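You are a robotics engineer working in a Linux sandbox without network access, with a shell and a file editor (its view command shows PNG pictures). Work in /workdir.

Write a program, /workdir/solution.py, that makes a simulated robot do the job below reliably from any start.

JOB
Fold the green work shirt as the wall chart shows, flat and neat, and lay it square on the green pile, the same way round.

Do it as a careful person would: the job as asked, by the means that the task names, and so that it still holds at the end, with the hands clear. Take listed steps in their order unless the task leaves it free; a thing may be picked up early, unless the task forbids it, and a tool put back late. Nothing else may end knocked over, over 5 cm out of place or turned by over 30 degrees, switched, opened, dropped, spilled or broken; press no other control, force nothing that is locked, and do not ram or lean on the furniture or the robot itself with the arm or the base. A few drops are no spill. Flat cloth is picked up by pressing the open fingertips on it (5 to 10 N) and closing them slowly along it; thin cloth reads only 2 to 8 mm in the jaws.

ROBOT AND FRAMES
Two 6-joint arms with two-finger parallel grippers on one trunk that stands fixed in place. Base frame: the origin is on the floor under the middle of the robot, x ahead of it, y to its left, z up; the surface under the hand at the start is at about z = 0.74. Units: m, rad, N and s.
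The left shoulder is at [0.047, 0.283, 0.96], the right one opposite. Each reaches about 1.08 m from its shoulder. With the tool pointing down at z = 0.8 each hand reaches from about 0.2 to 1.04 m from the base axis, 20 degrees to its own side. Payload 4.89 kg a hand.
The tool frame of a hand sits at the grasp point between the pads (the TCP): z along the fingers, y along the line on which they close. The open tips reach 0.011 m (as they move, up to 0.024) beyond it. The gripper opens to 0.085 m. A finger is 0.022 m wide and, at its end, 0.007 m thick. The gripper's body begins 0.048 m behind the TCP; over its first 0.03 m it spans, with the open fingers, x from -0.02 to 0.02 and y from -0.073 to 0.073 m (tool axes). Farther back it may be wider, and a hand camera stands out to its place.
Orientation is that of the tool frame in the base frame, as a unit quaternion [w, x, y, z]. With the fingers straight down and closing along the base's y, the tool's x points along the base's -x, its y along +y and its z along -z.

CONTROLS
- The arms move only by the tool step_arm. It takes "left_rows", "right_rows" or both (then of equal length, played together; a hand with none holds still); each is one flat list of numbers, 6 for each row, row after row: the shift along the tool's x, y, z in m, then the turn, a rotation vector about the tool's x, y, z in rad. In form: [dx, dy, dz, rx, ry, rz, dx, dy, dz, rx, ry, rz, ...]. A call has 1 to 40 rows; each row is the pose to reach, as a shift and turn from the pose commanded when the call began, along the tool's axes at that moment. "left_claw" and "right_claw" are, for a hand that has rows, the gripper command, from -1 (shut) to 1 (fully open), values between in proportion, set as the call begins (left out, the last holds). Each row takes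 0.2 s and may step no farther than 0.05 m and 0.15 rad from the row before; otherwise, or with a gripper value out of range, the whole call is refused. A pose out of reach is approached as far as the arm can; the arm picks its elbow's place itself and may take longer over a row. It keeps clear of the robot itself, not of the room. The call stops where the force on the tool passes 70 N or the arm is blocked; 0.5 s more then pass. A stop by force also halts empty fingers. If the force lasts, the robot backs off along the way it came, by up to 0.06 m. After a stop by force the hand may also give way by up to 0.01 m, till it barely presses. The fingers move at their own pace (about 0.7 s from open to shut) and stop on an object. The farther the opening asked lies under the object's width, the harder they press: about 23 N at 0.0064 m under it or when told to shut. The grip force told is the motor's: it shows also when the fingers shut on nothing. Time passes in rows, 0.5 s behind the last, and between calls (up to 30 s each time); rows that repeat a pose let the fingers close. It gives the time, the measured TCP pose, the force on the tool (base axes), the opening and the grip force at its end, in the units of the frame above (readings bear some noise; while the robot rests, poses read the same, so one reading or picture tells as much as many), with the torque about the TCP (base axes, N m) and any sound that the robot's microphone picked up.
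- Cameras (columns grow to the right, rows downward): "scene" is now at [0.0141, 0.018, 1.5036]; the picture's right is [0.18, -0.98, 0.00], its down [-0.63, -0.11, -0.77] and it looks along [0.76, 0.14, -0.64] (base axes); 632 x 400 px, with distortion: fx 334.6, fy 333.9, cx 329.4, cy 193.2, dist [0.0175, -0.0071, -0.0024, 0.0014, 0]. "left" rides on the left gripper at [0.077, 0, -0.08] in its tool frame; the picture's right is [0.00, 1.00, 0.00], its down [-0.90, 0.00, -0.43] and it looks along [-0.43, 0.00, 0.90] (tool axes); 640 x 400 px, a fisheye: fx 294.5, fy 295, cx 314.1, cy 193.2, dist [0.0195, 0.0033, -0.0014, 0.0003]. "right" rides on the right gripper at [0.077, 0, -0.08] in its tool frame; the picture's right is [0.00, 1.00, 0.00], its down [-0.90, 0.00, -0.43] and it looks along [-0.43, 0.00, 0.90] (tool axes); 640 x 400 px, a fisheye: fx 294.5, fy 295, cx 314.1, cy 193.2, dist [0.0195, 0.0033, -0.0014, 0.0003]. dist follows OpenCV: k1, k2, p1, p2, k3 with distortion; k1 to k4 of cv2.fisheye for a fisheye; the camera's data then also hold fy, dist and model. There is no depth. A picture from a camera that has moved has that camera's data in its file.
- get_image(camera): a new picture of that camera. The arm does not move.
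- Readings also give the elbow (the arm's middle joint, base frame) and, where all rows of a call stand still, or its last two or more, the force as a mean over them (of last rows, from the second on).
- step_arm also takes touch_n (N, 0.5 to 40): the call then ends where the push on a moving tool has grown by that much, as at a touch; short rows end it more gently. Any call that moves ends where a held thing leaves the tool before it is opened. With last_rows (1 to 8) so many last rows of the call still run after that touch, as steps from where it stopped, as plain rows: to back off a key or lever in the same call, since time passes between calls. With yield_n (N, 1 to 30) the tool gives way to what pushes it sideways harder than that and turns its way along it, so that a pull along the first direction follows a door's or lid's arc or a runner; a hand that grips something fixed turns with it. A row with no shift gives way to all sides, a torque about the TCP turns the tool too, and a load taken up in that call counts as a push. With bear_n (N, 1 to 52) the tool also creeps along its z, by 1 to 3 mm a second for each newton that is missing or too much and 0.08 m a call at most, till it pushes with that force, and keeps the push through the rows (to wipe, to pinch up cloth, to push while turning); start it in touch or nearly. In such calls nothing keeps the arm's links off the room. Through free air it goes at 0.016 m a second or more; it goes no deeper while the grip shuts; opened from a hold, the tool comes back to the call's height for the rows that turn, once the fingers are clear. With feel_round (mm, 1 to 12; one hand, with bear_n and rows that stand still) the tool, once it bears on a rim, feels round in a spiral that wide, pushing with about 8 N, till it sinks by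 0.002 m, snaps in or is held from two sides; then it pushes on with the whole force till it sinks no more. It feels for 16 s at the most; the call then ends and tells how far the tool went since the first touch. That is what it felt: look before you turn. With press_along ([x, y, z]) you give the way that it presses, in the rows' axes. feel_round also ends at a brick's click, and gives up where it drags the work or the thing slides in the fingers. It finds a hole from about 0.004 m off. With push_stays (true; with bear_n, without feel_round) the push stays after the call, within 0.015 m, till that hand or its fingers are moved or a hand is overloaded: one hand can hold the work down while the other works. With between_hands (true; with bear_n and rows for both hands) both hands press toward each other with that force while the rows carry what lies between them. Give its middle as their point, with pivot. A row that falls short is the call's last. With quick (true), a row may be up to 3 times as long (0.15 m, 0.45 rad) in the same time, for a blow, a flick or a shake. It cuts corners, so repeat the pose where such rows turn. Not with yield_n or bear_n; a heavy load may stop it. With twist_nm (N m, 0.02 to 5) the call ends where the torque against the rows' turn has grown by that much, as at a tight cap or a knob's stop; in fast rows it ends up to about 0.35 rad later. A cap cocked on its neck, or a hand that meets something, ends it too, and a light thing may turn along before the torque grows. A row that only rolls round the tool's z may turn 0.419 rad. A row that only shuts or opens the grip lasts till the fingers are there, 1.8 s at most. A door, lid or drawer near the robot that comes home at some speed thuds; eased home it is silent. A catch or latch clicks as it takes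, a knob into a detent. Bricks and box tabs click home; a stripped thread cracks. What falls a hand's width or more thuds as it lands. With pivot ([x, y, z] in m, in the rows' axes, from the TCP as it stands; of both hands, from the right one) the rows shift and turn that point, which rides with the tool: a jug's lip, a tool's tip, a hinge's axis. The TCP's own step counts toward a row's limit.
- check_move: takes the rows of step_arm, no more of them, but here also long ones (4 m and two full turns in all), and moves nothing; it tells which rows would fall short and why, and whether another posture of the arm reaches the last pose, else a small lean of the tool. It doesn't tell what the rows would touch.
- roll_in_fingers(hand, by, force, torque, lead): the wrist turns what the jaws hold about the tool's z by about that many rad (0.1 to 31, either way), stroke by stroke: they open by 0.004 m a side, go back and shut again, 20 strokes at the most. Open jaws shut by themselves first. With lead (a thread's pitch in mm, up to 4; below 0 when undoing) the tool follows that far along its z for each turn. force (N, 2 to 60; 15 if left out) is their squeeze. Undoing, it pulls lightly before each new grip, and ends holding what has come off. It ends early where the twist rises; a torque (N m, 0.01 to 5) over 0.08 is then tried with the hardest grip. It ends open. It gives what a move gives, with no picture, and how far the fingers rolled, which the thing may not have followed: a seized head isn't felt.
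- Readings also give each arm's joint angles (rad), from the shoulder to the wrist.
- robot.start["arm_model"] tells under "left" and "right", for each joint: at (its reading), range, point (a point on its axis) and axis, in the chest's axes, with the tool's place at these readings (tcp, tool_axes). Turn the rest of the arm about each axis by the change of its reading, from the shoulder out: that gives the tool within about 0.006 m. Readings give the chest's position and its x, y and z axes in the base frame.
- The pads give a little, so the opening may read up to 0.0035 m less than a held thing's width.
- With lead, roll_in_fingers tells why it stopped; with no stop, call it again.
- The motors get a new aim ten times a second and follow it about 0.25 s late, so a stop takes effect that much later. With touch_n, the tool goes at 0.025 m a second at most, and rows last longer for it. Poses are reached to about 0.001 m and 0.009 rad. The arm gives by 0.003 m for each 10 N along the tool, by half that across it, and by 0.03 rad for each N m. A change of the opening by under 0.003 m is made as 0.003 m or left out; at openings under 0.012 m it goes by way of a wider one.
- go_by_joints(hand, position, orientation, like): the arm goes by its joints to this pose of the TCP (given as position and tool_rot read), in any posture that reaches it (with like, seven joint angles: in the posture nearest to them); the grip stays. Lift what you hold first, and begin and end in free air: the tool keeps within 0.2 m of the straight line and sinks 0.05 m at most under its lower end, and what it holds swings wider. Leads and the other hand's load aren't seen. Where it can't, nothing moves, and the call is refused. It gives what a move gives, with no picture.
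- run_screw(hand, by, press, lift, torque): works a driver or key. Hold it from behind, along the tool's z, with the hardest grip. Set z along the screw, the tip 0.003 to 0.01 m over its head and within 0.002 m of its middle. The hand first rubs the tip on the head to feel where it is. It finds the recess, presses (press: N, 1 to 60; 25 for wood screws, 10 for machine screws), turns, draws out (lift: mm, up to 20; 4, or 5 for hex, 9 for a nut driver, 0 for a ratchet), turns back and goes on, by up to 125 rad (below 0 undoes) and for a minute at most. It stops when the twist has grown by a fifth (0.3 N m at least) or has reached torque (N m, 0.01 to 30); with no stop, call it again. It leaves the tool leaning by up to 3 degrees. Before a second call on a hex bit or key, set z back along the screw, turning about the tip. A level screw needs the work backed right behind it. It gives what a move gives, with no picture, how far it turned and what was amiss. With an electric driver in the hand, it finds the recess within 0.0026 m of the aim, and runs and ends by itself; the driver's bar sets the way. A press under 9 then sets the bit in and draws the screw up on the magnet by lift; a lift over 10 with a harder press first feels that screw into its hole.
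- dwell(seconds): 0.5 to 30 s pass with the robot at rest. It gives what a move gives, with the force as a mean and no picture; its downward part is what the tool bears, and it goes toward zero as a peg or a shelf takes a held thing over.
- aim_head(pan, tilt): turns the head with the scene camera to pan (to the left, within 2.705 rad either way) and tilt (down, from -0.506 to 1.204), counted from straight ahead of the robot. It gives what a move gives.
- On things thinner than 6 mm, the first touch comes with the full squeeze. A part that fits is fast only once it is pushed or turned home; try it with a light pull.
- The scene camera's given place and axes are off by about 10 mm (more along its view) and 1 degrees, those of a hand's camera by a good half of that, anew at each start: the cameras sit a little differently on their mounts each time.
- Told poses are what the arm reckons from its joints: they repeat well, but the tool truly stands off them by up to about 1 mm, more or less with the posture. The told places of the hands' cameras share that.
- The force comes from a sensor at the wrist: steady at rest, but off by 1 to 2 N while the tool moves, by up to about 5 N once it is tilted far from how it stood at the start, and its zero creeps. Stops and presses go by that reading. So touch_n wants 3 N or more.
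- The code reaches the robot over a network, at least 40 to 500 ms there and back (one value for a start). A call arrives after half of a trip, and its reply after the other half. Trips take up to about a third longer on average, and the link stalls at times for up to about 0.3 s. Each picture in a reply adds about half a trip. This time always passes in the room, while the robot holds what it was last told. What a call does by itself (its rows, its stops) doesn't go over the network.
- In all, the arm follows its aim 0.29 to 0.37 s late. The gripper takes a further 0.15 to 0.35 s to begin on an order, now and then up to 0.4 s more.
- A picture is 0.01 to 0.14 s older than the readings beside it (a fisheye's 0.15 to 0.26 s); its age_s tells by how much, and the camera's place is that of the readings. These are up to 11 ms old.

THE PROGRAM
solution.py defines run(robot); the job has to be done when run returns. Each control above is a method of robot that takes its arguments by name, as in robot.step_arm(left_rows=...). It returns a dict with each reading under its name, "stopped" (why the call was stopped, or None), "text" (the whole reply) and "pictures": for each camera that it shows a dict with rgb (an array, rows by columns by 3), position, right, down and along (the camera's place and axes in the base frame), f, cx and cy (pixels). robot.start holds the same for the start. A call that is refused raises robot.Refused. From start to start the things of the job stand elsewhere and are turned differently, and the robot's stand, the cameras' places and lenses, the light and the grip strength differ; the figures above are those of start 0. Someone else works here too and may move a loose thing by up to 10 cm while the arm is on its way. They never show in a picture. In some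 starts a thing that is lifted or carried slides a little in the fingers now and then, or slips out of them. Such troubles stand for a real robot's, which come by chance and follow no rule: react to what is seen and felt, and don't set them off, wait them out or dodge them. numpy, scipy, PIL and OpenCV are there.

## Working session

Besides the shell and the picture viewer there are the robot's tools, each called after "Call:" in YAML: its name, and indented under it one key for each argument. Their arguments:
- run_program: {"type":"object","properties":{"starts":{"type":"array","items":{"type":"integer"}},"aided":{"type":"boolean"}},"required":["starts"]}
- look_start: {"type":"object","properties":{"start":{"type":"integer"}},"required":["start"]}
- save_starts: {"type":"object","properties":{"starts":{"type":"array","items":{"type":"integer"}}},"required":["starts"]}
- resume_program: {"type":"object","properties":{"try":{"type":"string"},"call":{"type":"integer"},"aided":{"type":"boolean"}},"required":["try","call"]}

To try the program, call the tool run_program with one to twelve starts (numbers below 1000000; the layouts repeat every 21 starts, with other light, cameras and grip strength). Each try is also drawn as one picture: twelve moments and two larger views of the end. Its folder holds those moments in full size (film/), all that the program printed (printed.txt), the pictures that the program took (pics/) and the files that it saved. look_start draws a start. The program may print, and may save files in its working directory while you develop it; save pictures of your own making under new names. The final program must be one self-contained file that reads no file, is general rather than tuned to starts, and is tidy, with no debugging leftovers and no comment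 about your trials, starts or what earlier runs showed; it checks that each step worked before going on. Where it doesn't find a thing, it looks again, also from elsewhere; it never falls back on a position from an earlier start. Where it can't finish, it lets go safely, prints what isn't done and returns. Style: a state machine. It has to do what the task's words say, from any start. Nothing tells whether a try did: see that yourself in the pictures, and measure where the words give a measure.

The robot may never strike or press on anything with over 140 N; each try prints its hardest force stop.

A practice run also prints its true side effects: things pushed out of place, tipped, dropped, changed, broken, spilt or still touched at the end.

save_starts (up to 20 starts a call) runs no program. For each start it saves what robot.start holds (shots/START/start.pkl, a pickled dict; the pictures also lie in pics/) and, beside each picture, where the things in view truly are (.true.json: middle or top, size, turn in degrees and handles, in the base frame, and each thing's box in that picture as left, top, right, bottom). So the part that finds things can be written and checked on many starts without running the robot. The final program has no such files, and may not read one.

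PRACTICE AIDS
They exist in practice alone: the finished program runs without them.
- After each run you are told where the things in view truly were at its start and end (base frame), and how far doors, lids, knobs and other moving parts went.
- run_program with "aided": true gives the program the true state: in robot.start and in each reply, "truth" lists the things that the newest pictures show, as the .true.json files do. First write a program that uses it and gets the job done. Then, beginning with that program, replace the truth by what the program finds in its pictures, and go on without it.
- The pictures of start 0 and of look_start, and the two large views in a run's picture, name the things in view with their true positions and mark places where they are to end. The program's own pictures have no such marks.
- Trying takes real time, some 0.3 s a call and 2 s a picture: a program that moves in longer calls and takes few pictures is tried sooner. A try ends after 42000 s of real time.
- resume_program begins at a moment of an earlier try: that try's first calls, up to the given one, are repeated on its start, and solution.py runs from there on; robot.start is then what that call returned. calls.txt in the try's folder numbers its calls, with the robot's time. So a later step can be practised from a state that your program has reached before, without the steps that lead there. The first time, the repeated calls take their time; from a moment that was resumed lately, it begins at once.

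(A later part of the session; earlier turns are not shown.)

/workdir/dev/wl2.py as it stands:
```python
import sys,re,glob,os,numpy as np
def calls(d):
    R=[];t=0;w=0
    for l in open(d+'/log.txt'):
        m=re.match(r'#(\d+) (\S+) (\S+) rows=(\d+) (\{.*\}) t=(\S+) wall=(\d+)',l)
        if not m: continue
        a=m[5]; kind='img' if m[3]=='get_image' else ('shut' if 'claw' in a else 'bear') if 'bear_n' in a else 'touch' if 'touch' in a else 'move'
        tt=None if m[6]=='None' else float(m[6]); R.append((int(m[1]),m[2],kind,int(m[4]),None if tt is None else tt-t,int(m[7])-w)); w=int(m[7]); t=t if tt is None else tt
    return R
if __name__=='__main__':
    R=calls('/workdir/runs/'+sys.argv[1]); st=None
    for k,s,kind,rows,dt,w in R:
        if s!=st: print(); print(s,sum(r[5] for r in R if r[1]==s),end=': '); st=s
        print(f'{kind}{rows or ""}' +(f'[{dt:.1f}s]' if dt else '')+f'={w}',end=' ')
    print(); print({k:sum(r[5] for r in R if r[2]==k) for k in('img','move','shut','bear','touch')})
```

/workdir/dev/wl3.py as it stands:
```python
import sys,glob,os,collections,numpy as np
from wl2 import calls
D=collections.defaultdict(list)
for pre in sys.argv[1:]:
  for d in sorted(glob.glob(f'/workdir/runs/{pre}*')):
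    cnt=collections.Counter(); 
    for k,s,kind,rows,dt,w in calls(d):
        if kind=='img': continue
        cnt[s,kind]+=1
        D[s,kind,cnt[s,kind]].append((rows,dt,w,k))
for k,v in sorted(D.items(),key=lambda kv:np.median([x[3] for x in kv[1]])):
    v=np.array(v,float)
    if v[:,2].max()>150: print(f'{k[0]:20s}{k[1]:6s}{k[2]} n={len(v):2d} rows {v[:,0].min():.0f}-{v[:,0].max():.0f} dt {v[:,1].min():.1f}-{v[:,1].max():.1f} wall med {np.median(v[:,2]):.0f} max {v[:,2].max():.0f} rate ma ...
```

Call:
run_program:
  starts: [85,86,89,92,93,94,95,96,97,98,102,104]
  aided: true

```text
start 85: the program ran to its end; ended at 263 s after 151 calls; force stops 0; side effects: none; picture: runs/021_start85/film.png
truly, at the start (base frame, m): green work shirt middle [0.713, -0.326, 0.781], its own corners (two of the hem, then the upper outer ends) [[0.576, -0.284, 0.742], [0.713, -0.307, 0.741], [0.628, -0.404, 0.743], [0.642, -0.248, 0.741]], the middle of its top edge [0.853, -0.333, 0.749], 13% lying open; brass bushing middle [0.53, 0.105, 0.75], turned -90.0 degrees; red clamp middle [0.65, 0.105, 0.749], turned -90.0 degrees; black pulley middle [0.585, 0.175, 0.749], turned -90.0 degrees; bracket middle [0.47, 0.175, 0.749], turned -90.0 degrees; nylon wheel middle [0.71, 0.175, 0.75], turned -90.0 degrees; blue box inner wall middle [0.595, 0.252, 0.741], turned to -0.0 degrees (shut 90.0, open 0.0); folded green shirt middle [0.754, -0.762, 0.769], turned -93.0 degrees
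truly, at the end (base frame, m): green work shirt middle [0.717, -0.735, 0.791], its own corners (two of the hem, then the upper outer ends) [[0.869, -0.652, 0.791], [0.865, -0.814, 0.798], [0.722, -0.702, 0.784], [0.766, -0.757, 0.79]], the middle of its top edge [0.891, -0.724, 0.781], 29% lying open; folded green shirt middle [0.744, -0.743, 0.769], turned -87.0 degrees; folded green shirt middle [0.727, -0.731, 0.749], turned -89.0 degrees
truly, parts that move: blue box inner wall turns from 90 (shut) to 0 (open) degrees: -0 at the start, -0 to -0 on the way, -0 at the end; blue box left front ear turns from 90 (shut) to 0 (open) degrees: -0 at the start, -0 to -0 on the way, -0 at the end; blue box wall top turns from 90 (shut) to 0 (open) degrees: -0 at the start, -0 to -0 on the way, -0 at the end; blue box front wall turns from 90 (shut) to 0 (open) degrees: -0 at the start, -0 to -0 on the way, -0 at the end; blue box right front ear turns from 90 (shut) to 0 (open) degrees: -0 at the start, -0 to -0 on the way, -0 at the end; blue box left side turns from 90 (shut) to 0 (open) degrees: 0 at the start, 0 to 0 on the way, 0 at the end; blue box right side turns from 90 (shut) to 0 (open) degrees: 0 at the start, 0 to 0 on the way, 0 at the end
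Done: the shirt lies folded on the pile.

start 86: the program ran to its end; ended at 225 s after 130 calls; force stops 0; side effects: none; picture: runs/021_start86/film.png
truly, at the start (base frame, m): green work shirt middle [0.659, -0.344, 0.781], its own corners (two of the hem, then the upper outer ends) [[0.534, -0.275, 0.742], [0.663, -0.326, 0.741], [0.56, -0.403, 0.743], [0.606, -0.254, 0.741]], the middle of its top edge [0.795, -0.38, 0.749], 13% lying open; red clamp middle [0.55, 0.105, 0.749], turned -90.0 degrees; brass bushing middle [0.43, 0.105, 0.75], turned -90.0 degrees; nylon wheel middle [0.61, 0.175, 0.75], turned -90.0 degrees; black pulley middle [0.485, 0.175, 0.749], turned -90.0 degrees; folded green shirt middle [0.565, -0.752, 0.769], turned -77.0 degrees; folded green shirt middle [0.577, -0.74, 0.749], turned -79.0 degrees; bracket middle [0.37, 0.175, 0.749], turned -90.0 degrees; blue box inner wall middle [0.495, 0.252, 0.741], turned to -0.0 degrees (shut 90.0, open 0.0); blue box wall top middle [0.495, 0.279, 0.741], turned to -0.0 degrees (shut 90.0, open 0.0); blue box right front ear middle [0.611, 0.306, 0.741], turned to -0.0 degrees (shut 90.0, open 0.0)
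truly, at the end (base frame, m): green work shirt middle [0.527, -0.728, 0.791], its own corners (two of the hem, then the upper outer ends) [[0.69, -0.667, 0.793], [0.679, -0.757, 0.788], [0.524, -0.697, 0.788], [0.562, -0.764, 0.791]], the middle of its top edge [0.697, -0.681, 0.784], 27% lying open; folded green shirt middle [0.56, -0.737, 0.769], turned -75.0 degrees; folded green shirt middle [0.574, -0.726, 0.749], turned -76.0 degrees
truly, parts that move: blue box inner wall turns from 90 (shut) to 0 (open) degrees: -0 at the start, -0 to -0 on the way, -0 at the end; blue box wall top turns from 90 (shut) to 0 (open) degrees: -0 at the start, -0 to -0 on the way, -0 at the end; blue box right front ear turns from 90 (shut) to 0 (open) degrees: -0 at the start, -0 to -0 on the way, -0 at the end; blue box front wall turns from 90 (shut) to 0 (open) degrees: -0 at the start, -0 to -0 on the way, -0 at the end; blue box left front ear turns from 90 (shut) to 0 (open) degrees: -0 at the start, -0 to -0 on the way, -0 at the end; blue box left side turns from 90 (shut) to 0 (open) degrees: 0 at the start, 0 to 0 on the way, 0 at the end; blue box right side turns from 90 (shut) to 0 (open) degrees: 0 at the start, 0 to 0 on the way, 0 at the end
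Done: the shirt lies folded on the pile.

start 89: the program ran to its end; ended at 202 s after 110 calls; force stops 0; side effects: none; picture: runs/021_start89/film.png
truly, at the start (base frame, m): green work shirt middle [0.572, 0.045, 0.781], its own corners (two of the hem, then the upper outer ends) [[0.432, 0.072, 0.742], [0.57, 0.064, 0.741], [0.496, -0.042, 0.743], [0.493, 0.115, 0.741]], the middle of its top edge [0.712, 0.054, 0.749], 13% lying open; folded green shirt middle [0.464, -0.38, 0.769], turned -90.0 degrees; folded green shirt middle [0.481, -0.376, 0.749], turned -92.0 degrees; red clamp middle [0.45, 0.405, 0.749], turned -90.0 degrees
truly, at the end (base frame, m): green work shirt middle [0.438, -0.373, 0.791], its own corners (two of the hem, then the upper outer ends) [[0.589, -0.331, 0.789], [0.569, -0.444, 0.792], [0.454, -0.35, 0.784], [0.43, -0.378, 0.793]], the middle of its top edge [0.622, -0.367, 0.781], 30% lying open; folded green shirt middle [0.464, -0.38, 0.769], turned -90.0 degrees; folded green shirt middle [0.481, -0.376, 0.749], turned -92.0 degrees
truly, parts that move: blue box inner wall turns from 90 (shut) to 0 (open) degrees: -0 at the start, -0 to -0 on the way, -0 at the end; blue box right front ear turns from 90 (shut) to 0 (open) degrees: -0 at the start, -0 to -0 on the way, -0 at the end; blue box wall top turns from 90 (shut) to 0 (open) degrees: -0 at the start, -0 to -0 on the way, -0 at the end; blue box front wall turns from 90 (shut) to 0 (open) degrees: -0 at the start, -0 to -0 on the way, -0 at the end; blue box left front ear turns from 90 (shut) to 0 (open) degrees: -0 at the start, -0 to -0 on the way, -0 at the end; blue box right side turns from 90 (shut) to 0 (open) degrees: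 0 at the start, 0 to 0 on the way, 0 at the end; blue box left side turns from 90 (shut) to 0 (open) degrees: 0 at the start, 0 to 0 on the way, 0 at the end
Done: the shirt lies folded on the pile.

start 92: the program ran to its end; ended at 256 s after 133 calls; force stops 0; side effects: none; picture: runs/021_start92/film.png
truly, at the start (base frame, m): green work shirt middle [0.468, 0.032, 0.781], its own corners (two of the hem, then the upper outer ends) [[0.361, 0.127, 0.742], [0.476, 0.049, 0.741], [0.358, -0.004, 0.743], [0.436, 0.132, 0.741]], the middle of its top edge [0.593, -0.033, 0.749], 13% lying open; red clamp middle [0.45, 0.405, 0.749], turned -90.0 degrees; folded green shirt middle [0.566, -0.456, 0.769], turned -97.0 degrees; nylon wheel middle [0.51, 0.475, 0.75], turned -90.0 degrees; folded green shirt middle [0.582, -0.457, 0.749], turned -100.0 degrees; brass bushing middle [0.33, 0.405, 0.75], turned -90.0 degrees; black pulley middle [0.385, 0.475, 0.749], turned -90.0 degrees
truly, at the end (base frame, m): green work shirt middle [0.546, -0.435, 0.791], its own corners (two of the hem, then the upper outer ends) [[0.7, -0.372, 0.787], [0.619, -0.583, 0.79], [0.583, -0.393, 0.787], [0.602, -0.472, 0.789]], the middle of its top edge [0.718, -0.464, 0.781], 29% lying open; folded green shirt middle [0.569, -0.442, 0.769], turned -94.0 degrees; folded green shirt middle [0.588, -0.45, 0.749], turned -97.0 degrees
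truly, parts that move: blue box inner wall turns from 90 (shut) to 0 (open) degrees: -0 at the start, -0 to -0 on the way, -0 at the end; blue box right front ear turns from 90 (shut) to 0 (open) degrees: -0 at the start, -0 to -0 on the way, -0 at the end; blue box wall top turns from 90 (shut) to 0 (open) degrees: -0 at the start, -0 to -0 on the way, -0 at the end; blue box front wall turns from 90 (shut) to 0 (open) degrees: -0 at the start, -0 to -0 on the way, -0 at the end; blue box left front ear turns from 90 (shut) to 0 (open) degrees: -0 at the start, -0 to -0 on the way, -0 at the end; blue box right side turns from 90 (shut) to 0 (open) degrees: 0 at the start, 0 to 0 on the way, 0 at the end; blue box left side turns from 90 (shut) to 0 (open) degrees: 0 at the start, 0 to 0 on the way, 0 at the end
Done: the shirt lies folded on the pile.

start 93: the program ran to its end; ended at 269 s after 150 calls; force stops 0; side effects: tee pile was pushed out of place; picture: runs/021_start93/film.png
truly, at the start (base frame, m): green work shirt middle [0.812, -0.308, 0.781], its own corners (two of the hem, then the upper outer ends) [[0.67, -0.324, 0.742], [0.805, -0.291, 0.741], [0.765, -0.414, 0.743], [0.717, -0.265, 0.741]], the middle of its top edge [0.944, -0.259, 0.749], 13% lying open; bracket middle [0.52, 0.125, 0.749], turned -90.0 degrees; brass bushing middle [0.58, 0.055, 0.75], turned -90.0 degrees; black pulley middle [0.635, 0.125, 0.749], turned -90.0 degrees; red clamp middle [0.7, 0.055, 0.749], turned -90.0 degrees; blue box left front ear middle [0.529, 0.256, 0.741], turned to -0.0 degrees (shut 90.0, open 0.0); blue box inner wall middle [0.645, 0.202, 0.741], turned to -0.0 degrees (shut 90.0, open 0.0)
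truly, at the end (base frame, m): green work shirt middle [0.729, -0.784, 0.793], its own corners (two of the hem, then the upper outer ends) [[0.893, -0.686, 0.786], [0.825, -0.833, 0.793], [0.791, -0.77, 0.801], [0.703, -0.82, 0.801]], the middle of its top edge [0.893, -0.745, 0.787], 26% lying open; folded green shirt middle [0.755, -0.778, 0.769], turned -78.0 degrees; folded green shirt middle [0.742, -0.757, 0.749], turned -82.0 degrees
truly, parts that move: blue box left front ear turns from 90 (shut) to 0 (open) degrees: -0 at the start, -0 to -0 on the way, -0 at the end; blue box inner wall turns from 90 (shut) to 0 (open) degrees: -0 at the start, -0 to -0 on the way, -0 at the end; blue box wall top turns from 90 (shut) to 0 (open) degrees: -0 at the start, -0 to -0 on the way, -0 at the end; blue box front wall turns from 90 (shut) to 0 (open) degrees: -0 at the start, -0 to -0 on the way, -0 at the end; blue box right front ear turns from 90 (shut) to 0 (open) degrees: -0 at the start, -0 to -0 on the way, -0 at the end; blue box left side turns from 90 (shut) to 0 (open) degrees: 0 at the start, 0 to 0 on the way, 0 at the end; blue box right side turns from 90 (shut) to 0 (open) degrees: 0 at the start, 0 to 0 on the way, 0 at the end
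Done: the shirt lies folded on the pile.

start 94: the program ran to its end; ended at 240 s after 113 calls; force stops 0; side effects: none; picture: runs/021_start94/film.png
truly, at the start (base frame, m): green work shirt middle [0.555, 0.057, 0.781], its own corners (two of the hem, then the upper outer ends) [[0.429, 0.125, 0.742], [0.558, 0.075, 0.741], [0.456, -0.003, 0.743], [0.501, 0.148, 0.741]], the middle of its top edge [0.691, 0.023, 0.749], 13% lying open; red clamp middle [0.45, 0.405, 0.749], turned -90.0 degrees; folded green shirt middle [0.56, -0.416, 0.769], turned -70.0 degrees; folded green shirt middle [0.57, -0.41, 0.749], turned -73.0 degrees; nylon wheel middle [0.51, 0.475, 0.75], turned -90.0 degrees; brass bushing middle [0.33, 0.405, 0.75], turned -90.0 degrees
truly, at the end (base frame, m): green work shirt middle [0.538, -0.422, 0.792], its own corners (two of the hem, then the upper outer ends) [[0.665, -0.328, 0.786], [0.686, -0.497, 0.792], [0.592, -0.42, 0.797], [0.563, -0.434, 0.802]], the middle of its top edge [0.704, -0.361, 0.781], 29% lying open; folded green shirt middle [0.56, -0.416, 0.769], turned -70.0 degrees; folded green shirt middle [0.57, -0.41, 0.749], turned -73.0 degrees
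truly, parts that move: blue box inner wall turns from 90 (shut) to 0 (open) degrees: -0 at the start, -0 to -0 on the way, -0 at the end; blue box right front ear turns from 90 (shut) to 0 (open) degrees: -0 at the start, -0 to -0 on the way, -0 at the end; blue box wall top turns from 90 (shut) to 0 (open) degrees: -0 at the start, -0 to -0 on the way, -0 at the end; blue box front wall turns from 90 (shut) to 0 (open) degrees: -0 at the start, -0 to -0 on the way, -0 at the end; blue box left front ear turns from 90 (shut) to 0 (open) degrees: -0 at the start, -0 to -0 on the way, -0 at the end; blue box right side turns from 90 (shut) to 0 (open) degrees: 0 at the start, 0 to 0 on the way, 0 at the end; blue box left side turns from 90 (shut) to 0 (open) degrees: 0 at the start, 0 to 0 on the way, 0 at the end
Done: the shirt lies folded on the pile.

start 95: the program ran to its end; ended at 280 s after 151 calls; force stops 0; side effects: none; picture: runs/021_start95/film.png
truly, at the start (base frame, m): green work shirt middle [0.762, -0.218, 0.781], its own corners (two of the hem, then the upper outer ends) [[0.623, -0.189, 0.742], [0.76, -0.2, 0.741], [0.684, -0.304, 0.743], [0.685, -0.147, 0.741]], the middle of its top edge [0.902, -0.213, 0.749], 13% lying open; brass bushing middle [0.53, 0.205, 0.75], turned -90.0 degrees; red clamp middle [0.65, 0.205, 0.749], turned -90.0 degrees; black pulley middle [0.585, 0.275, 0.749], turned -90.0 degrees; bracket middle [0.47, 0.275, 0.749], turned -90.0 degrees; nylon wheel middle [0.71, 0.275, 0.75], turned -90.0 degrees; blue box inner wall middle [0.595, 0.352, 0.741], turned to -0.0 degrees (shut 90.0, open 0.0); blue box wall top middle [0.595, 0.379, 0.741], turned to -0.0 degrees (shut 90.0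, open 0.0); blue box front wall middle [0.595, 0.407, 0.741], turned to -0.0 degrees (shut 90.0, open 0.0); blue box left front ear middle [0.479, 0.406, 0.741], turned to -0.0 degrees (shut 90.0, open 0.0)
truly, at the end (base frame, m): green work shirt middle [0.687, -0.602, 0.791], its own corners (two of the hem, then the upper outer ends) [[0.833, -0.505, 0.786], [0.826, -0.637, 0.801], [0.706, -0.562, 0.784], [0.687, -0.619, 0.788]], the middle of its top edge [0.86, -0.545, 0.781], 28% lying open; folded green shirt middle [0.72, -0.597, 0.769], turned -73.0 degrees; folded green shirt middle [0.712, -0.599, 0.749], turned -74.0 degrees
truly, parts that move: blue box inner wall turns from 90 (shut) to 0 (open) degrees: -0 at the start, -0 to -0 on the way, -0 at the end; blue box wall top turns from 90 (shut) to 0 (open) degrees: -0 at the start, -0 to -0 on the way, -0 at the end; blue box front wall turns from 90 (shut) to 0 (open) degrees: -0 at the start, -0 to -0 on the way, -0 at the end; blue box left front ear turns from 90 (shut) to 0 (open) degrees: -0 at the start, -0 to -0 on the way, -0 at the end; blue box right front ear turns from 90 (shut) to 0 (open) degrees: -0 at the start, -0 to -0 on the way, -0 at the end; blue box left side turns from 90 (shut) to 0 (open) degrees: 0 at the start, 0 to 0 on the way, 0 at the end; blue box right side turns from 90 (shut) to 0 (open) degrees: 0 at the start, 0 to 0 on the way, 0 at the end
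Done: the shirt lies folded on the pile.

start 96: the program ran to its end; ended at 248 s after 130 calls; force stops 0; side effects: none; picture: runs/021_start96/film.png
truly, at the start (base frame, m): green work shirt middle [0.631, -0.244, 0.781], its own corners (two of the hem, then the upper outer ends) [[0.502, -0.183, 0.742], [0.634, -0.226, 0.741], [0.536, -0.309, 0.743], [0.573, -0.157, 0.741]], the middle of its top edge [0.769, -0.272, 0.749], 13% lying open; folded green shirt middle [0.611, -0.627, 0.769], turned -92.0 degrees; folded green shirt middle [0.628, -0.626, 0.749], turned -95.0 degrees; red clamp middle [0.55, 0.205, 0.749], turned -90.0 degrees; brass bushing middle [0.43, 0.205, 0.75], turned -90.0 degrees; nylon wheel middle [0.61, 0.275, 0.75], turned -90.0 degrees; black pulley middle [0.485, 0.275, 0.749], turned -90.0 degrees
truly, at the end (base frame, m): green work shirt middle [0.59, -0.604, 0.791], its own corners (two of the hem, then the upper outer ends) [[0.757, -0.551, 0.784], [0.723, -0.664, 0.787], [0.628, -0.547, 0.787], [0.607, -0.635, 0.789]], the middle of its top edge [0.766, -0.607, 0.781], 28% lying open; folded green shirt middle [0.613, -0.612, 0.769], turned -90.0 degrees; folded green shirt middle [0.633, -0.604, 0.749], turned -91.0 degrees
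truly, parts that move: blue box inner wall turns from 90 (shut) to 0 (open) degrees: -0 at the start, -0 to -0 on the way, -0 at the end; blue box wall top turns from 90 (shut) to 0 (open) degrees: -0 at the start, -0 to -0 on the way, -0 at the end; blue box right front ear turns from 90 (shut) to 0 (open) degrees: -0 at the start, -0 to -0 on the way, -0 at the end; blue box left front ear turns from 90 (shut) to 0 (open) degrees: -0 at the start, -0 to -0 on the way, -0 at the end; blue box front wall turns from 90 (shut) to 0 (open) degrees: -0 at the start, -0 to -0 on the way, -0 at the end; blue box left side turns from 90 (shut) to 0 (open) degrees: 0 at the start, 0 to 0 on the way, 0 at the end; blue box right side turns from 90 (shut) to 0 (open) degrees: 0 at the start, 0 to 0 on the way, 0 at the end
Done: the shirt lies folded on the pile.

start 97: the program ran to its end; ended at 193 s after 108 calls; force stops 0; side effects: none; picture: runs/021_start97/film.png
truly, at the start (base frame, m): green work shirt middle [0.682, 0.032, 0.781], its own corners (two of the hem, then the upper outer ends) [[0.54, 0.017, 0.742], [0.675, 0.049, 0.741], [0.635, -0.073, 0.743], [0.587, 0.077, 0.741]], the middle of its top edge [0.814, 0.081, 0.749], 13% lying open; red clamp middle [0.55, 0.405, 0.749], turned -90.0 degrees; brass bushing middle [0.43, 0.405, 0.75], turned -90.0 degrees; folded green shirt middle [0.559, -0.473, 0.769], turned -83.0 degrees; nylon wheel middle [0.61, 0.475, 0.75], turned -90.0 degrees; black pulley middle [0.485, 0.475, 0.749], turned -90.0 degrees; folded green shirt middle [0.573, -0.459, 0.749], turned -85.0 degrees; bracket middle [0.37, 0.475, 0.749], turned -90.0 degrees; blue box inner wall middle [0.495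, 0.552, 0.741], turned to -0.0 degrees (shut 90.0, open 0.0)
truly, at the end (base frame, m): green work shirt middle [0.527, -0.478, 0.792], its own corners (two of the hem, then the upper outer ends) [[0.676, -0.397, 0.781], [0.678, -0.581, 0.792], [0.54, -0.434, 0.79], [0.604, -0.499, 0.803]], the middle of its top edge [0.695, -0.438, 0.781], 29% lying open; folded green shirt middle [0.559, -0.473, 0.769], turned -83.0 degrees; folded green shirt middle [0.573, -0.459, 0.749], turned -85.0 degrees
truly, parts that move: blue box inner wall turns from 90 (shut) to 0 (open) degrees: -0 at the start, -0 to -0 on the way, -0 at the end; blue box right front ear turns from 90 (shut) to 0 (open) degrees: -0 at the start, -0 to -0 on the way, -0 at the end; blue box wall top turns from 90 (shut) to 0 (open) degrees: -0 at the start, -0 to -0 on the way, -0 at the end; blue box front wall turns from 90 (shut) to 0 (open) degrees: -0 at the start, -0 to -0 on the way, -0 at the end; blue box left front ear turns from 90 (shut) to 0 (open) degrees: -0 at the start, -0 to -0 on the way, -0 at the end; blue box left side turns from 90 (shut) to 0 (open) degrees: 0 at the start, 0 to 0 on the way, 0 at the end; blue box right side turns from 90 (shut) to 0 (open) degrees: 0 at the start, 0 to 0 on the way, 0 at the end
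Done: the shirt lies folded on the pile.

start 98: the program ran to its end; ended at 187 s after 110 calls; force stops 0; side effects: none; picture: runs/021_start98/film.png
truly, at the start (base frame, m): green work shirt middle [0.648, -0.079, 0.781], its own corners (two of the hem, then the upper outer ends) [[0.508, -0.049, 0.742], [0.646, -0.061, 0.741], [0.57, -0.164, 0.743], [0.571, -0.007, 0.741]], the middle of its top edge [0.788, -0.074, 0.749], 13% lying open; folded green shirt middle [0.462, -0.44, 0.769], turned -91.0 degrees; folded green shirt middle [0.479, -0.438, 0.749], turned -94.0 degrees; red clamp middle [0.5, 0.355, 0.749], turned -90.0 degrees
truly, at the end (base frame, m): green work shirt middle [0.43, -0.435, 0.791], its own corners (two of the hem, then the upper outer ends) [[0.588, -0.396, 0.786], [0.576, -0.497, 0.789], [0.422, -0.408, 0.784], [0.46, -0.464, 0.788]], the middle of its top edge [0.609, -0.447, 0.781], 28% lying open; folded green shirt middle [0.462, -0.44, 0.769], turned -91.0 degrees; folded green shirt middle [0.479, -0.438, 0.749], turned -94.0 degrees
truly, parts that move: blue box inner wall turns from 90 (shut) to 0 (open) degrees: -0 at the start, -0 to -0 on the way, -0 at the end; blue box wall top turns from 90 (shut) to 0 (open) degrees: -0 at the start, -0 to -0 on the way, -0 at the end; blue box right front ear turns from 90 (shut) to 0 (open) degrees: -0 at the start, -0 to -0 on the way, -0 at the end; blue box left front ear turns from 90 (shut) to 0 (open) degrees: -0 at the start, -0 to -0 on the way, -0 at the end; blue box front wall turns from 90 (shut) to 0 (open) degrees: -0 at the start, -0 to -0 on the way, -0 at the end; blue box right side turns from 90 (shut) to 0 (open) degrees: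 0 at the start, 0 to 0 on the way, 0 at the end; blue box left side turns from 90 (shut) to 0 (open) degrees: 0 at the start, 0 to 0 on the way, 0 at the end
Done: the shirt lies folded on the pile.

start 102: the program ran to its end; ended at 194 s after 112 calls; force stops 0; side effects: none; picture: runs/021_start102/film.png
truly, at the start (base frame, m): green work shirt middle [0.717, 0.029, 0.781], its own corners (two of the hem, then the upper outer ends) [[0.591, 0.096, 0.742], [0.72, 0.047, 0.741], [0.619, -0.032, 0.743], [0.662, 0.119, 0.741]], the middle of its top edge [0.853, -0.004, 0.749], 13% lying open; folded green shirt middle [0.599, -0.332, 0.769], turned -91.0 degrees; folded green shirt middle [0.616, -0.33, 0.749], turned -93.0 degrees; red clamp middle [0.6, 0.455, 0.749], turned -90.0 degrees; nylon wheel middle [0.66, 0.525, 0.75], turned -90.0 degrees; brass bushing middle [0.48, 0.455, 0.75], turned -90.0 degrees; black pulley middle [0.535, 0.525, 0.749], turned -90.0 degrees
truly, at the end (base frame, m): green work shirt middle [0.57, -0.325, 0.79], its own corners (two of the hem, then the upper outer ends) [[0.735, -0.281, 0.785], [0.71, -0.384, 0.788], [0.58, -0.279, 0.787], [0.599, -0.351, 0.788]], the middle of its top edge [0.752, -0.323, 0.781], 28% lying open; folded green shirt middle [0.599, -0.332, 0.769], turned -91.0 degrees; folded green shirt middle [0.616, -0.33, 0.749], turned -93.0 degrees
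truly, parts that move: blue box inner wall turns from 90 (shut) to 0 (open) degrees: -0 at the start, -0 to -0 on the way, -0 at the end; blue box wall top turns from 90 (shut) to 0 (open) degrees: -0 at the start, -0 to -0 on the way, -0 at the end; blue box front wall turns from 90 (shut) to 0 (open) degrees: -0 at the start, -0 to -0 on the way, -0 at the end; blue box right front ear turns from 90 (shut) to 0 (open) degrees: -0 at the start, -0 to -0 on the way, -0 at the end; blue box left front ear turns from 90 (shut) to 0 (open) degrees: -0 at the start, -0 to -0 on the way, -0 at the end; blue box left side turns from 90 (shut) to 0 (open) degrees: 0 at the start, 0 to 0 on the way, 0 at the end
Done: the shirt lies folded on the pile.

start 104: the program ran to its end; ended at 238 s after 130 calls; force stops 0; side effects: none; picture: runs/021_start104/film.png
truly, at the start (base frame, m): green work shirt middle [0.593, 0.003, 0.781], its own corners (two of the hem, then the upper outer ends) [[0.483, 0.094, 0.742], [0.6, 0.02, 0.741], [0.485, -0.037, 0.743], [0.558, 0.102, 0.741]], the middle of its top edge [0.72, -0.058, 0.749], 13% lying open; red clamp middle [0.5, 0.355, 0.749], turned -90.0 degrees; nylon wheel middle [0.56, 0.425, 0.75], turned -90.0 degrees; folded green shirt middle [0.597, -0.516, 0.769], turned -83.0 degrees; folded green shirt middle [0.611, -0.503, 0.749], turned -86.0 degrees; black pulley middle [0.435, 0.425, 0.749], turned -90.0 degrees; brass bushing middle [0.38, 0.355, 0.75], turned -90.0 degrees
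truly, at the end (base frame, m): green work shirt middle [0.573, -0.508, 0.791], its own corners (two of the hem, then the upper outer ends) [[0.715, -0.419, 0.788], [0.714, -0.547, 0.788], [0.626, -0.48, 0.784], [0.59, -0.525, 0.788]], the middle of its top edge [0.742, -0.477, 0.781], 29% lying open; folded green shirt middle [0.596, -0.503, 0.769], turned -82.0 degrees; folded green shirt middle [0.61, -0.492, 0.749], turned -84.0 degrees
truly, parts that move: blue box inner wall turns from 90 (shut) to 0 (open) degrees: -0 at the start, -0 to -0 on the way, -0 at the end; blue box wall top turns from 90 (shut) to 0 (open) degrees: -0 at the start, -0 to -0 on the way, -0 at the end; blue box right front ear turns from 90 (shut) to 0 (open) degrees: -0 at the start, -0 to -0 on the way, -0 at the end; blue box left front ear turns from 90 (shut) to 0 (open) degrees: -0 at the start, -0 to -0 on the way, -0 at the end; blue box front wall turns from 90 (shut) to 0 (open) degrees: -0 at the start, -0 to -0 on the way, -0 at the end; blue box right side turns from 90 (shut) to 0 (open) degrees: 0 at the start, 0 to 0 on the way, 0 at the end; blue box left side turns from 90 (shut) to 0 (open) degrees: 0 at the start, 0 to 0 on the way, 0 at the end
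Done: the shirt lies folded on the pile.
```

```bash
cd /workdir/dev; python wl3.py 021; for d in ../runs/021_*; do echo "$d $(grep '^#' $d/log.txt | tail -n 1 | grep -o 'wall=[0-9]*') $(grep -c UNLIKE $d/log.txt) $(cat $d/printed.txt | tr '\n' '|')"; grep UNLIKE $d/log.txt; done; python hm.py $(ls ../runs | grep ^021 | tr '\n' ',' | sed 's/,$//') "dict(cols=6,z=1.15)"
```

```text
take_heap           bear  1 n=12 rows 3-3 dt 1.2-1.7 wall med 160 max 198 rate max 132
take_heap           shut  1 n=12 rows 6-6 dt 1.9-2.8 wall med 317 max 380 rate max 138
lay_half_folded     move  1 n=12 rows 6-10 dt 2.1-3.1 wall med 300 max 373 rate max 129
lay_half_folded     move  2 n=12 rows 6-9 dt 1.8-3.6 wall med 194 max 263 rate max 109
lay_half_folded     touch 1 n=12 rows 5-5 dt 2.9-3.6 wall med 253 max 314 rate max 95
lay_half_folded     touch 2 n= 6 rows 5-5 dt 1.3-1.7 wall med 117 max 154 rate max 92
lay_half_folded     move  3 n=12 rows 9-11 dt 2.5-3.4 wall med 228 max 297 rate max 102
lay_half_folded     move  4 n=11 rows 9-10 dt 2.4-2.9 wall med 169 max 262 rate max 109
take_second_corner  move  1 n=12 rows 7-7 dt 2.7-3.6 wall med 163 max 186 rate max 61
take_second_corner  move  3 n=12 rows 7-7 dt 2.2-3.3 wall med 125 max 174 rate max 55
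take_second_corner  shut  1 n=12 rows 6-6 dt 1.9-2.9 wall med 144 max 214 rate max 93
hang_by_hem         move  1 n=12 rows 7-8 dt 2.1-3.3 wall med 155 max 257 rate max 89
hang_by_hem         move  2 n=12 rows 7-8 dt 2.1-3.3 wall med 150 max 227 rate max 73
hang_by_hem         move  3 n=12 rows 3-6 dt 1.6-3.1 wall med 134 max 194 rate max 75
hang_by_hem         move  4 n=12 rows 10-10 dt 2.7-3.7 wall med 200 max 265 rate max 72
hang_by_hem         move  5 n=12 rows 9-9 dt 2.5-3.7 wall med 190 max 263 rate max 82
take_shoulder       move  1 n=12 rows 7-7 dt 2.7-3.7 wall med 204 max 237 rate max 77
take_shoulder       move  3 n=12 rows 7-7 dt 2.3-3.3 wall med 169 max 213 rate max 76
take_shoulder       shut  1 n=12 rows 6-6 dt 1.9-3.1 wall med 180 max 251 rate max 89
lay_face_down       move  1 n=12 rows 8-9 dt 2.3-3.5 wall med 204 max 260 rate max 77
lay_face_down       move  2 n=12 rows 7-8 dt 2.1-3.2 wall med 161 max 225 rate max 72
lay_face_down       touch 1 n=12 rows 5-5 dt 3.2-4.5 wall med 240 max 286 rate max 67
lay_face_down       move  3 n=12 rows 4-6 dt 1.5-2.7 wall med 112 max 167 rate max 69
lay_face_down       move  4 n=12 rows 11-11 dt 2.9-4.1 wall med 213 max 284 rate max 71
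lay_face_down       move  5 n=12 rows 10-10 dt 2.6-3.8 wall med 209 max 270 rate max 81
smooth_first_side   move  1 n=12 rows 11-11 dt 3.5-4.5 wall med 258 max 321 rate max 78
smooth_first_side   move  2 n=12 rows 7-7 dt 2.3-3.7 wall med 174 max 275 rate max 82
smooth_first_side   shut  1 n=12 rows 6-6 dt 1.8-2.3 wall med 163 max 186 rate max 91
smooth_first_side   move  3 n=12 rows 9-9 dt 2.6-3.6 wall med 200 max 251 rate max 80
smooth_first_side   move  4 n=12 rows 8-8 dt 2.2-3.4 wall med 174 max 257 rate max 78
fold_second_side    move  1 n=12 rows 10-10 dt 3.3-4.2 wall med 149 max 179 rate max 51
fold_second_side    bear  1 n=10 rows 3-3 dt 1.2-1.8 wall med 92 max 151 rate max 89
fold_second_side    shut  1 n=12 rows 6-6 dt 1.9-3.5 wall med 195 max 234 rate max 86
fold_second_side    move  4 n=12 rows 6-11 dt 2.0-3.5 wall med 200 max 260 rate max 89
fold_second_side    move  5 n= 8 rows 6-7 dt 1.9-3.0 wall med 158 max 234 rate max 84
fold_hem_up         move  1 n=12 rows 11-11 dt 3.7-4.1 wall med 182 max 223 rate max 60
fold_hem_up         shut  1 n=12 rows 6-6 dt 2.5-3.3 wall med 216 max 293 rate max 101
fold_hem_up         move  3 n=12 rows 10-11 dt 2.7-3.7 wall med 226 max 291 rate max 92
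fold_hem_up         move  4 n=12 rows 9-10 dt 2.4-3.4 wall med 209 max 251 rate max 94
measure_packet      move  1 n=12 rows 8-9 dt 3.0-4.1 wall med 184 max 274 rate max 71
turn_over           shut  1 n=12 rows 8-10 dt 2.9-3.9 wall med 272 max 328 rate max 86
turn_over           move  2 n=12 rows 8-11 dt 2.3-3.3 wall med 178 max 226 rate max 71
turn_over           move  3 n=12 rows 8-11 dt 2.4-3.8 wall med 156 max 207 rate max 65
turn_over           move  4 n=12 rows 7-9 dt 2.2-3.5 wall med 152 max 194 rate max 61
turn_over           move  5 n=12 rows 7-7 dt 2.1-3.2 wall med 140 max 179 rate max 61
turn_over           move  6 n=11 rows 7-7 dt 2.1-2.6 wall med 147 max 232 rate max 110
draw_collar         move  1 n=12 rows 6-8 dt 2.9-4.0 wall med 164 max 212 rate max 73
../runs/021_start102 wall=10684 0 Done: the shirt lies folded on the pile.|
../runs/021_start104 wall=10876 0 Done: the shirt lies folded on the pile.|
../runs/021_start85 wall=10819 0 Done: the shirt lies folded on the pile.|
../runs/021_start86 wall=10861 0 Done: the shirt lies folded on the pile.|
../runs/021_start89 wall=10672 0 Done: the shirt lies folded on the pile.|
../runs/021_start92 wall=11184 0 Done: the shirt lies folded on the pile.|
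../runs/021_start93 wall=10983 0 Done: the shirt lies folded on the pile.|
../runs/021_start94 wall=11485 0 Done: the shirt lies folded on the pile.|
../runs/021_start95 wall=11176 0 Done: the shirt lies folded on the pile.|
../runs/021_start96 wall=11159 0 Done: the shirt lies folded on the pile.|
../runs/021_start97 wall=10049 0 Done: the shirt lies folded on the pile.|
../runs/021_start98 wall=10105 0 Done: the shirt lies folded on the pile.|
021_start102 [108, 110, 112] top 0.031 mean z 0.011 pct 5/50/95/99 [0.011 0.018 0.026 0.03 ] conf 0.62
021_start104 [118, 120, 122] top 0.033 mean z 0.012 pct 5/50/95/99 [0.011 0.023 0.035 0.077] conf 0.41
021_start85 [126, 128, 130] top 0.041 mean z 0.012 pct 5/50/95/99 [0.013 0.018 0.028 0.033] conf 0.54
021_start86 [117, 119, 121] top 0.046 mean z 0.012 pct 5/50/95/99 [0.011 0.023 0.032 0.035] conf 0.6
021_start89 [106, 108, 110] top 0.041 mean z 0.012 pct 5/50/95/99 [0.011 0.022 0.029 0.033] conf 0.62
021_start92 [121, 123, 125] top 0.035 mean z 0.012 pct 5/50/95/99 [0.014 0.022 0.028 0.032] conf 0.62
021_start93 [127, 129, 131] top 0.046 mean z 0.014 pct 5/50/95/99 [0.011 0.026 0.033 0.035] conf 0.52
021_start94 [109, 111, 113] top 0.036 mean z 0.013 pct 5/50/95/99 [0.008 0.024 0.035 0.038] conf 0.53
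021_start95 [130, 132, 134] top 0.033 mean z 0.012 pct 5/50/95/99 [0.01  0.022 0.03  0.036] conf 0.45
021_start96 [117, 119, 121] top 0.035 mean z 0.012 pct 5/50/95/99 [0.013 0.02  0.028 0.03 ] conf 0.53
021_start97 [104, 106, 108] top 0.041 mean z 0.013 pct 5/50/95/99 [0.005 0.018 0.03  0.033] conf 0.54
021_start98 [106, 108, 110] top 0.031 mean z 0.012 pct 5/50/95/99 [0.011 0.02  0.026 0.029] conf 0.52
```

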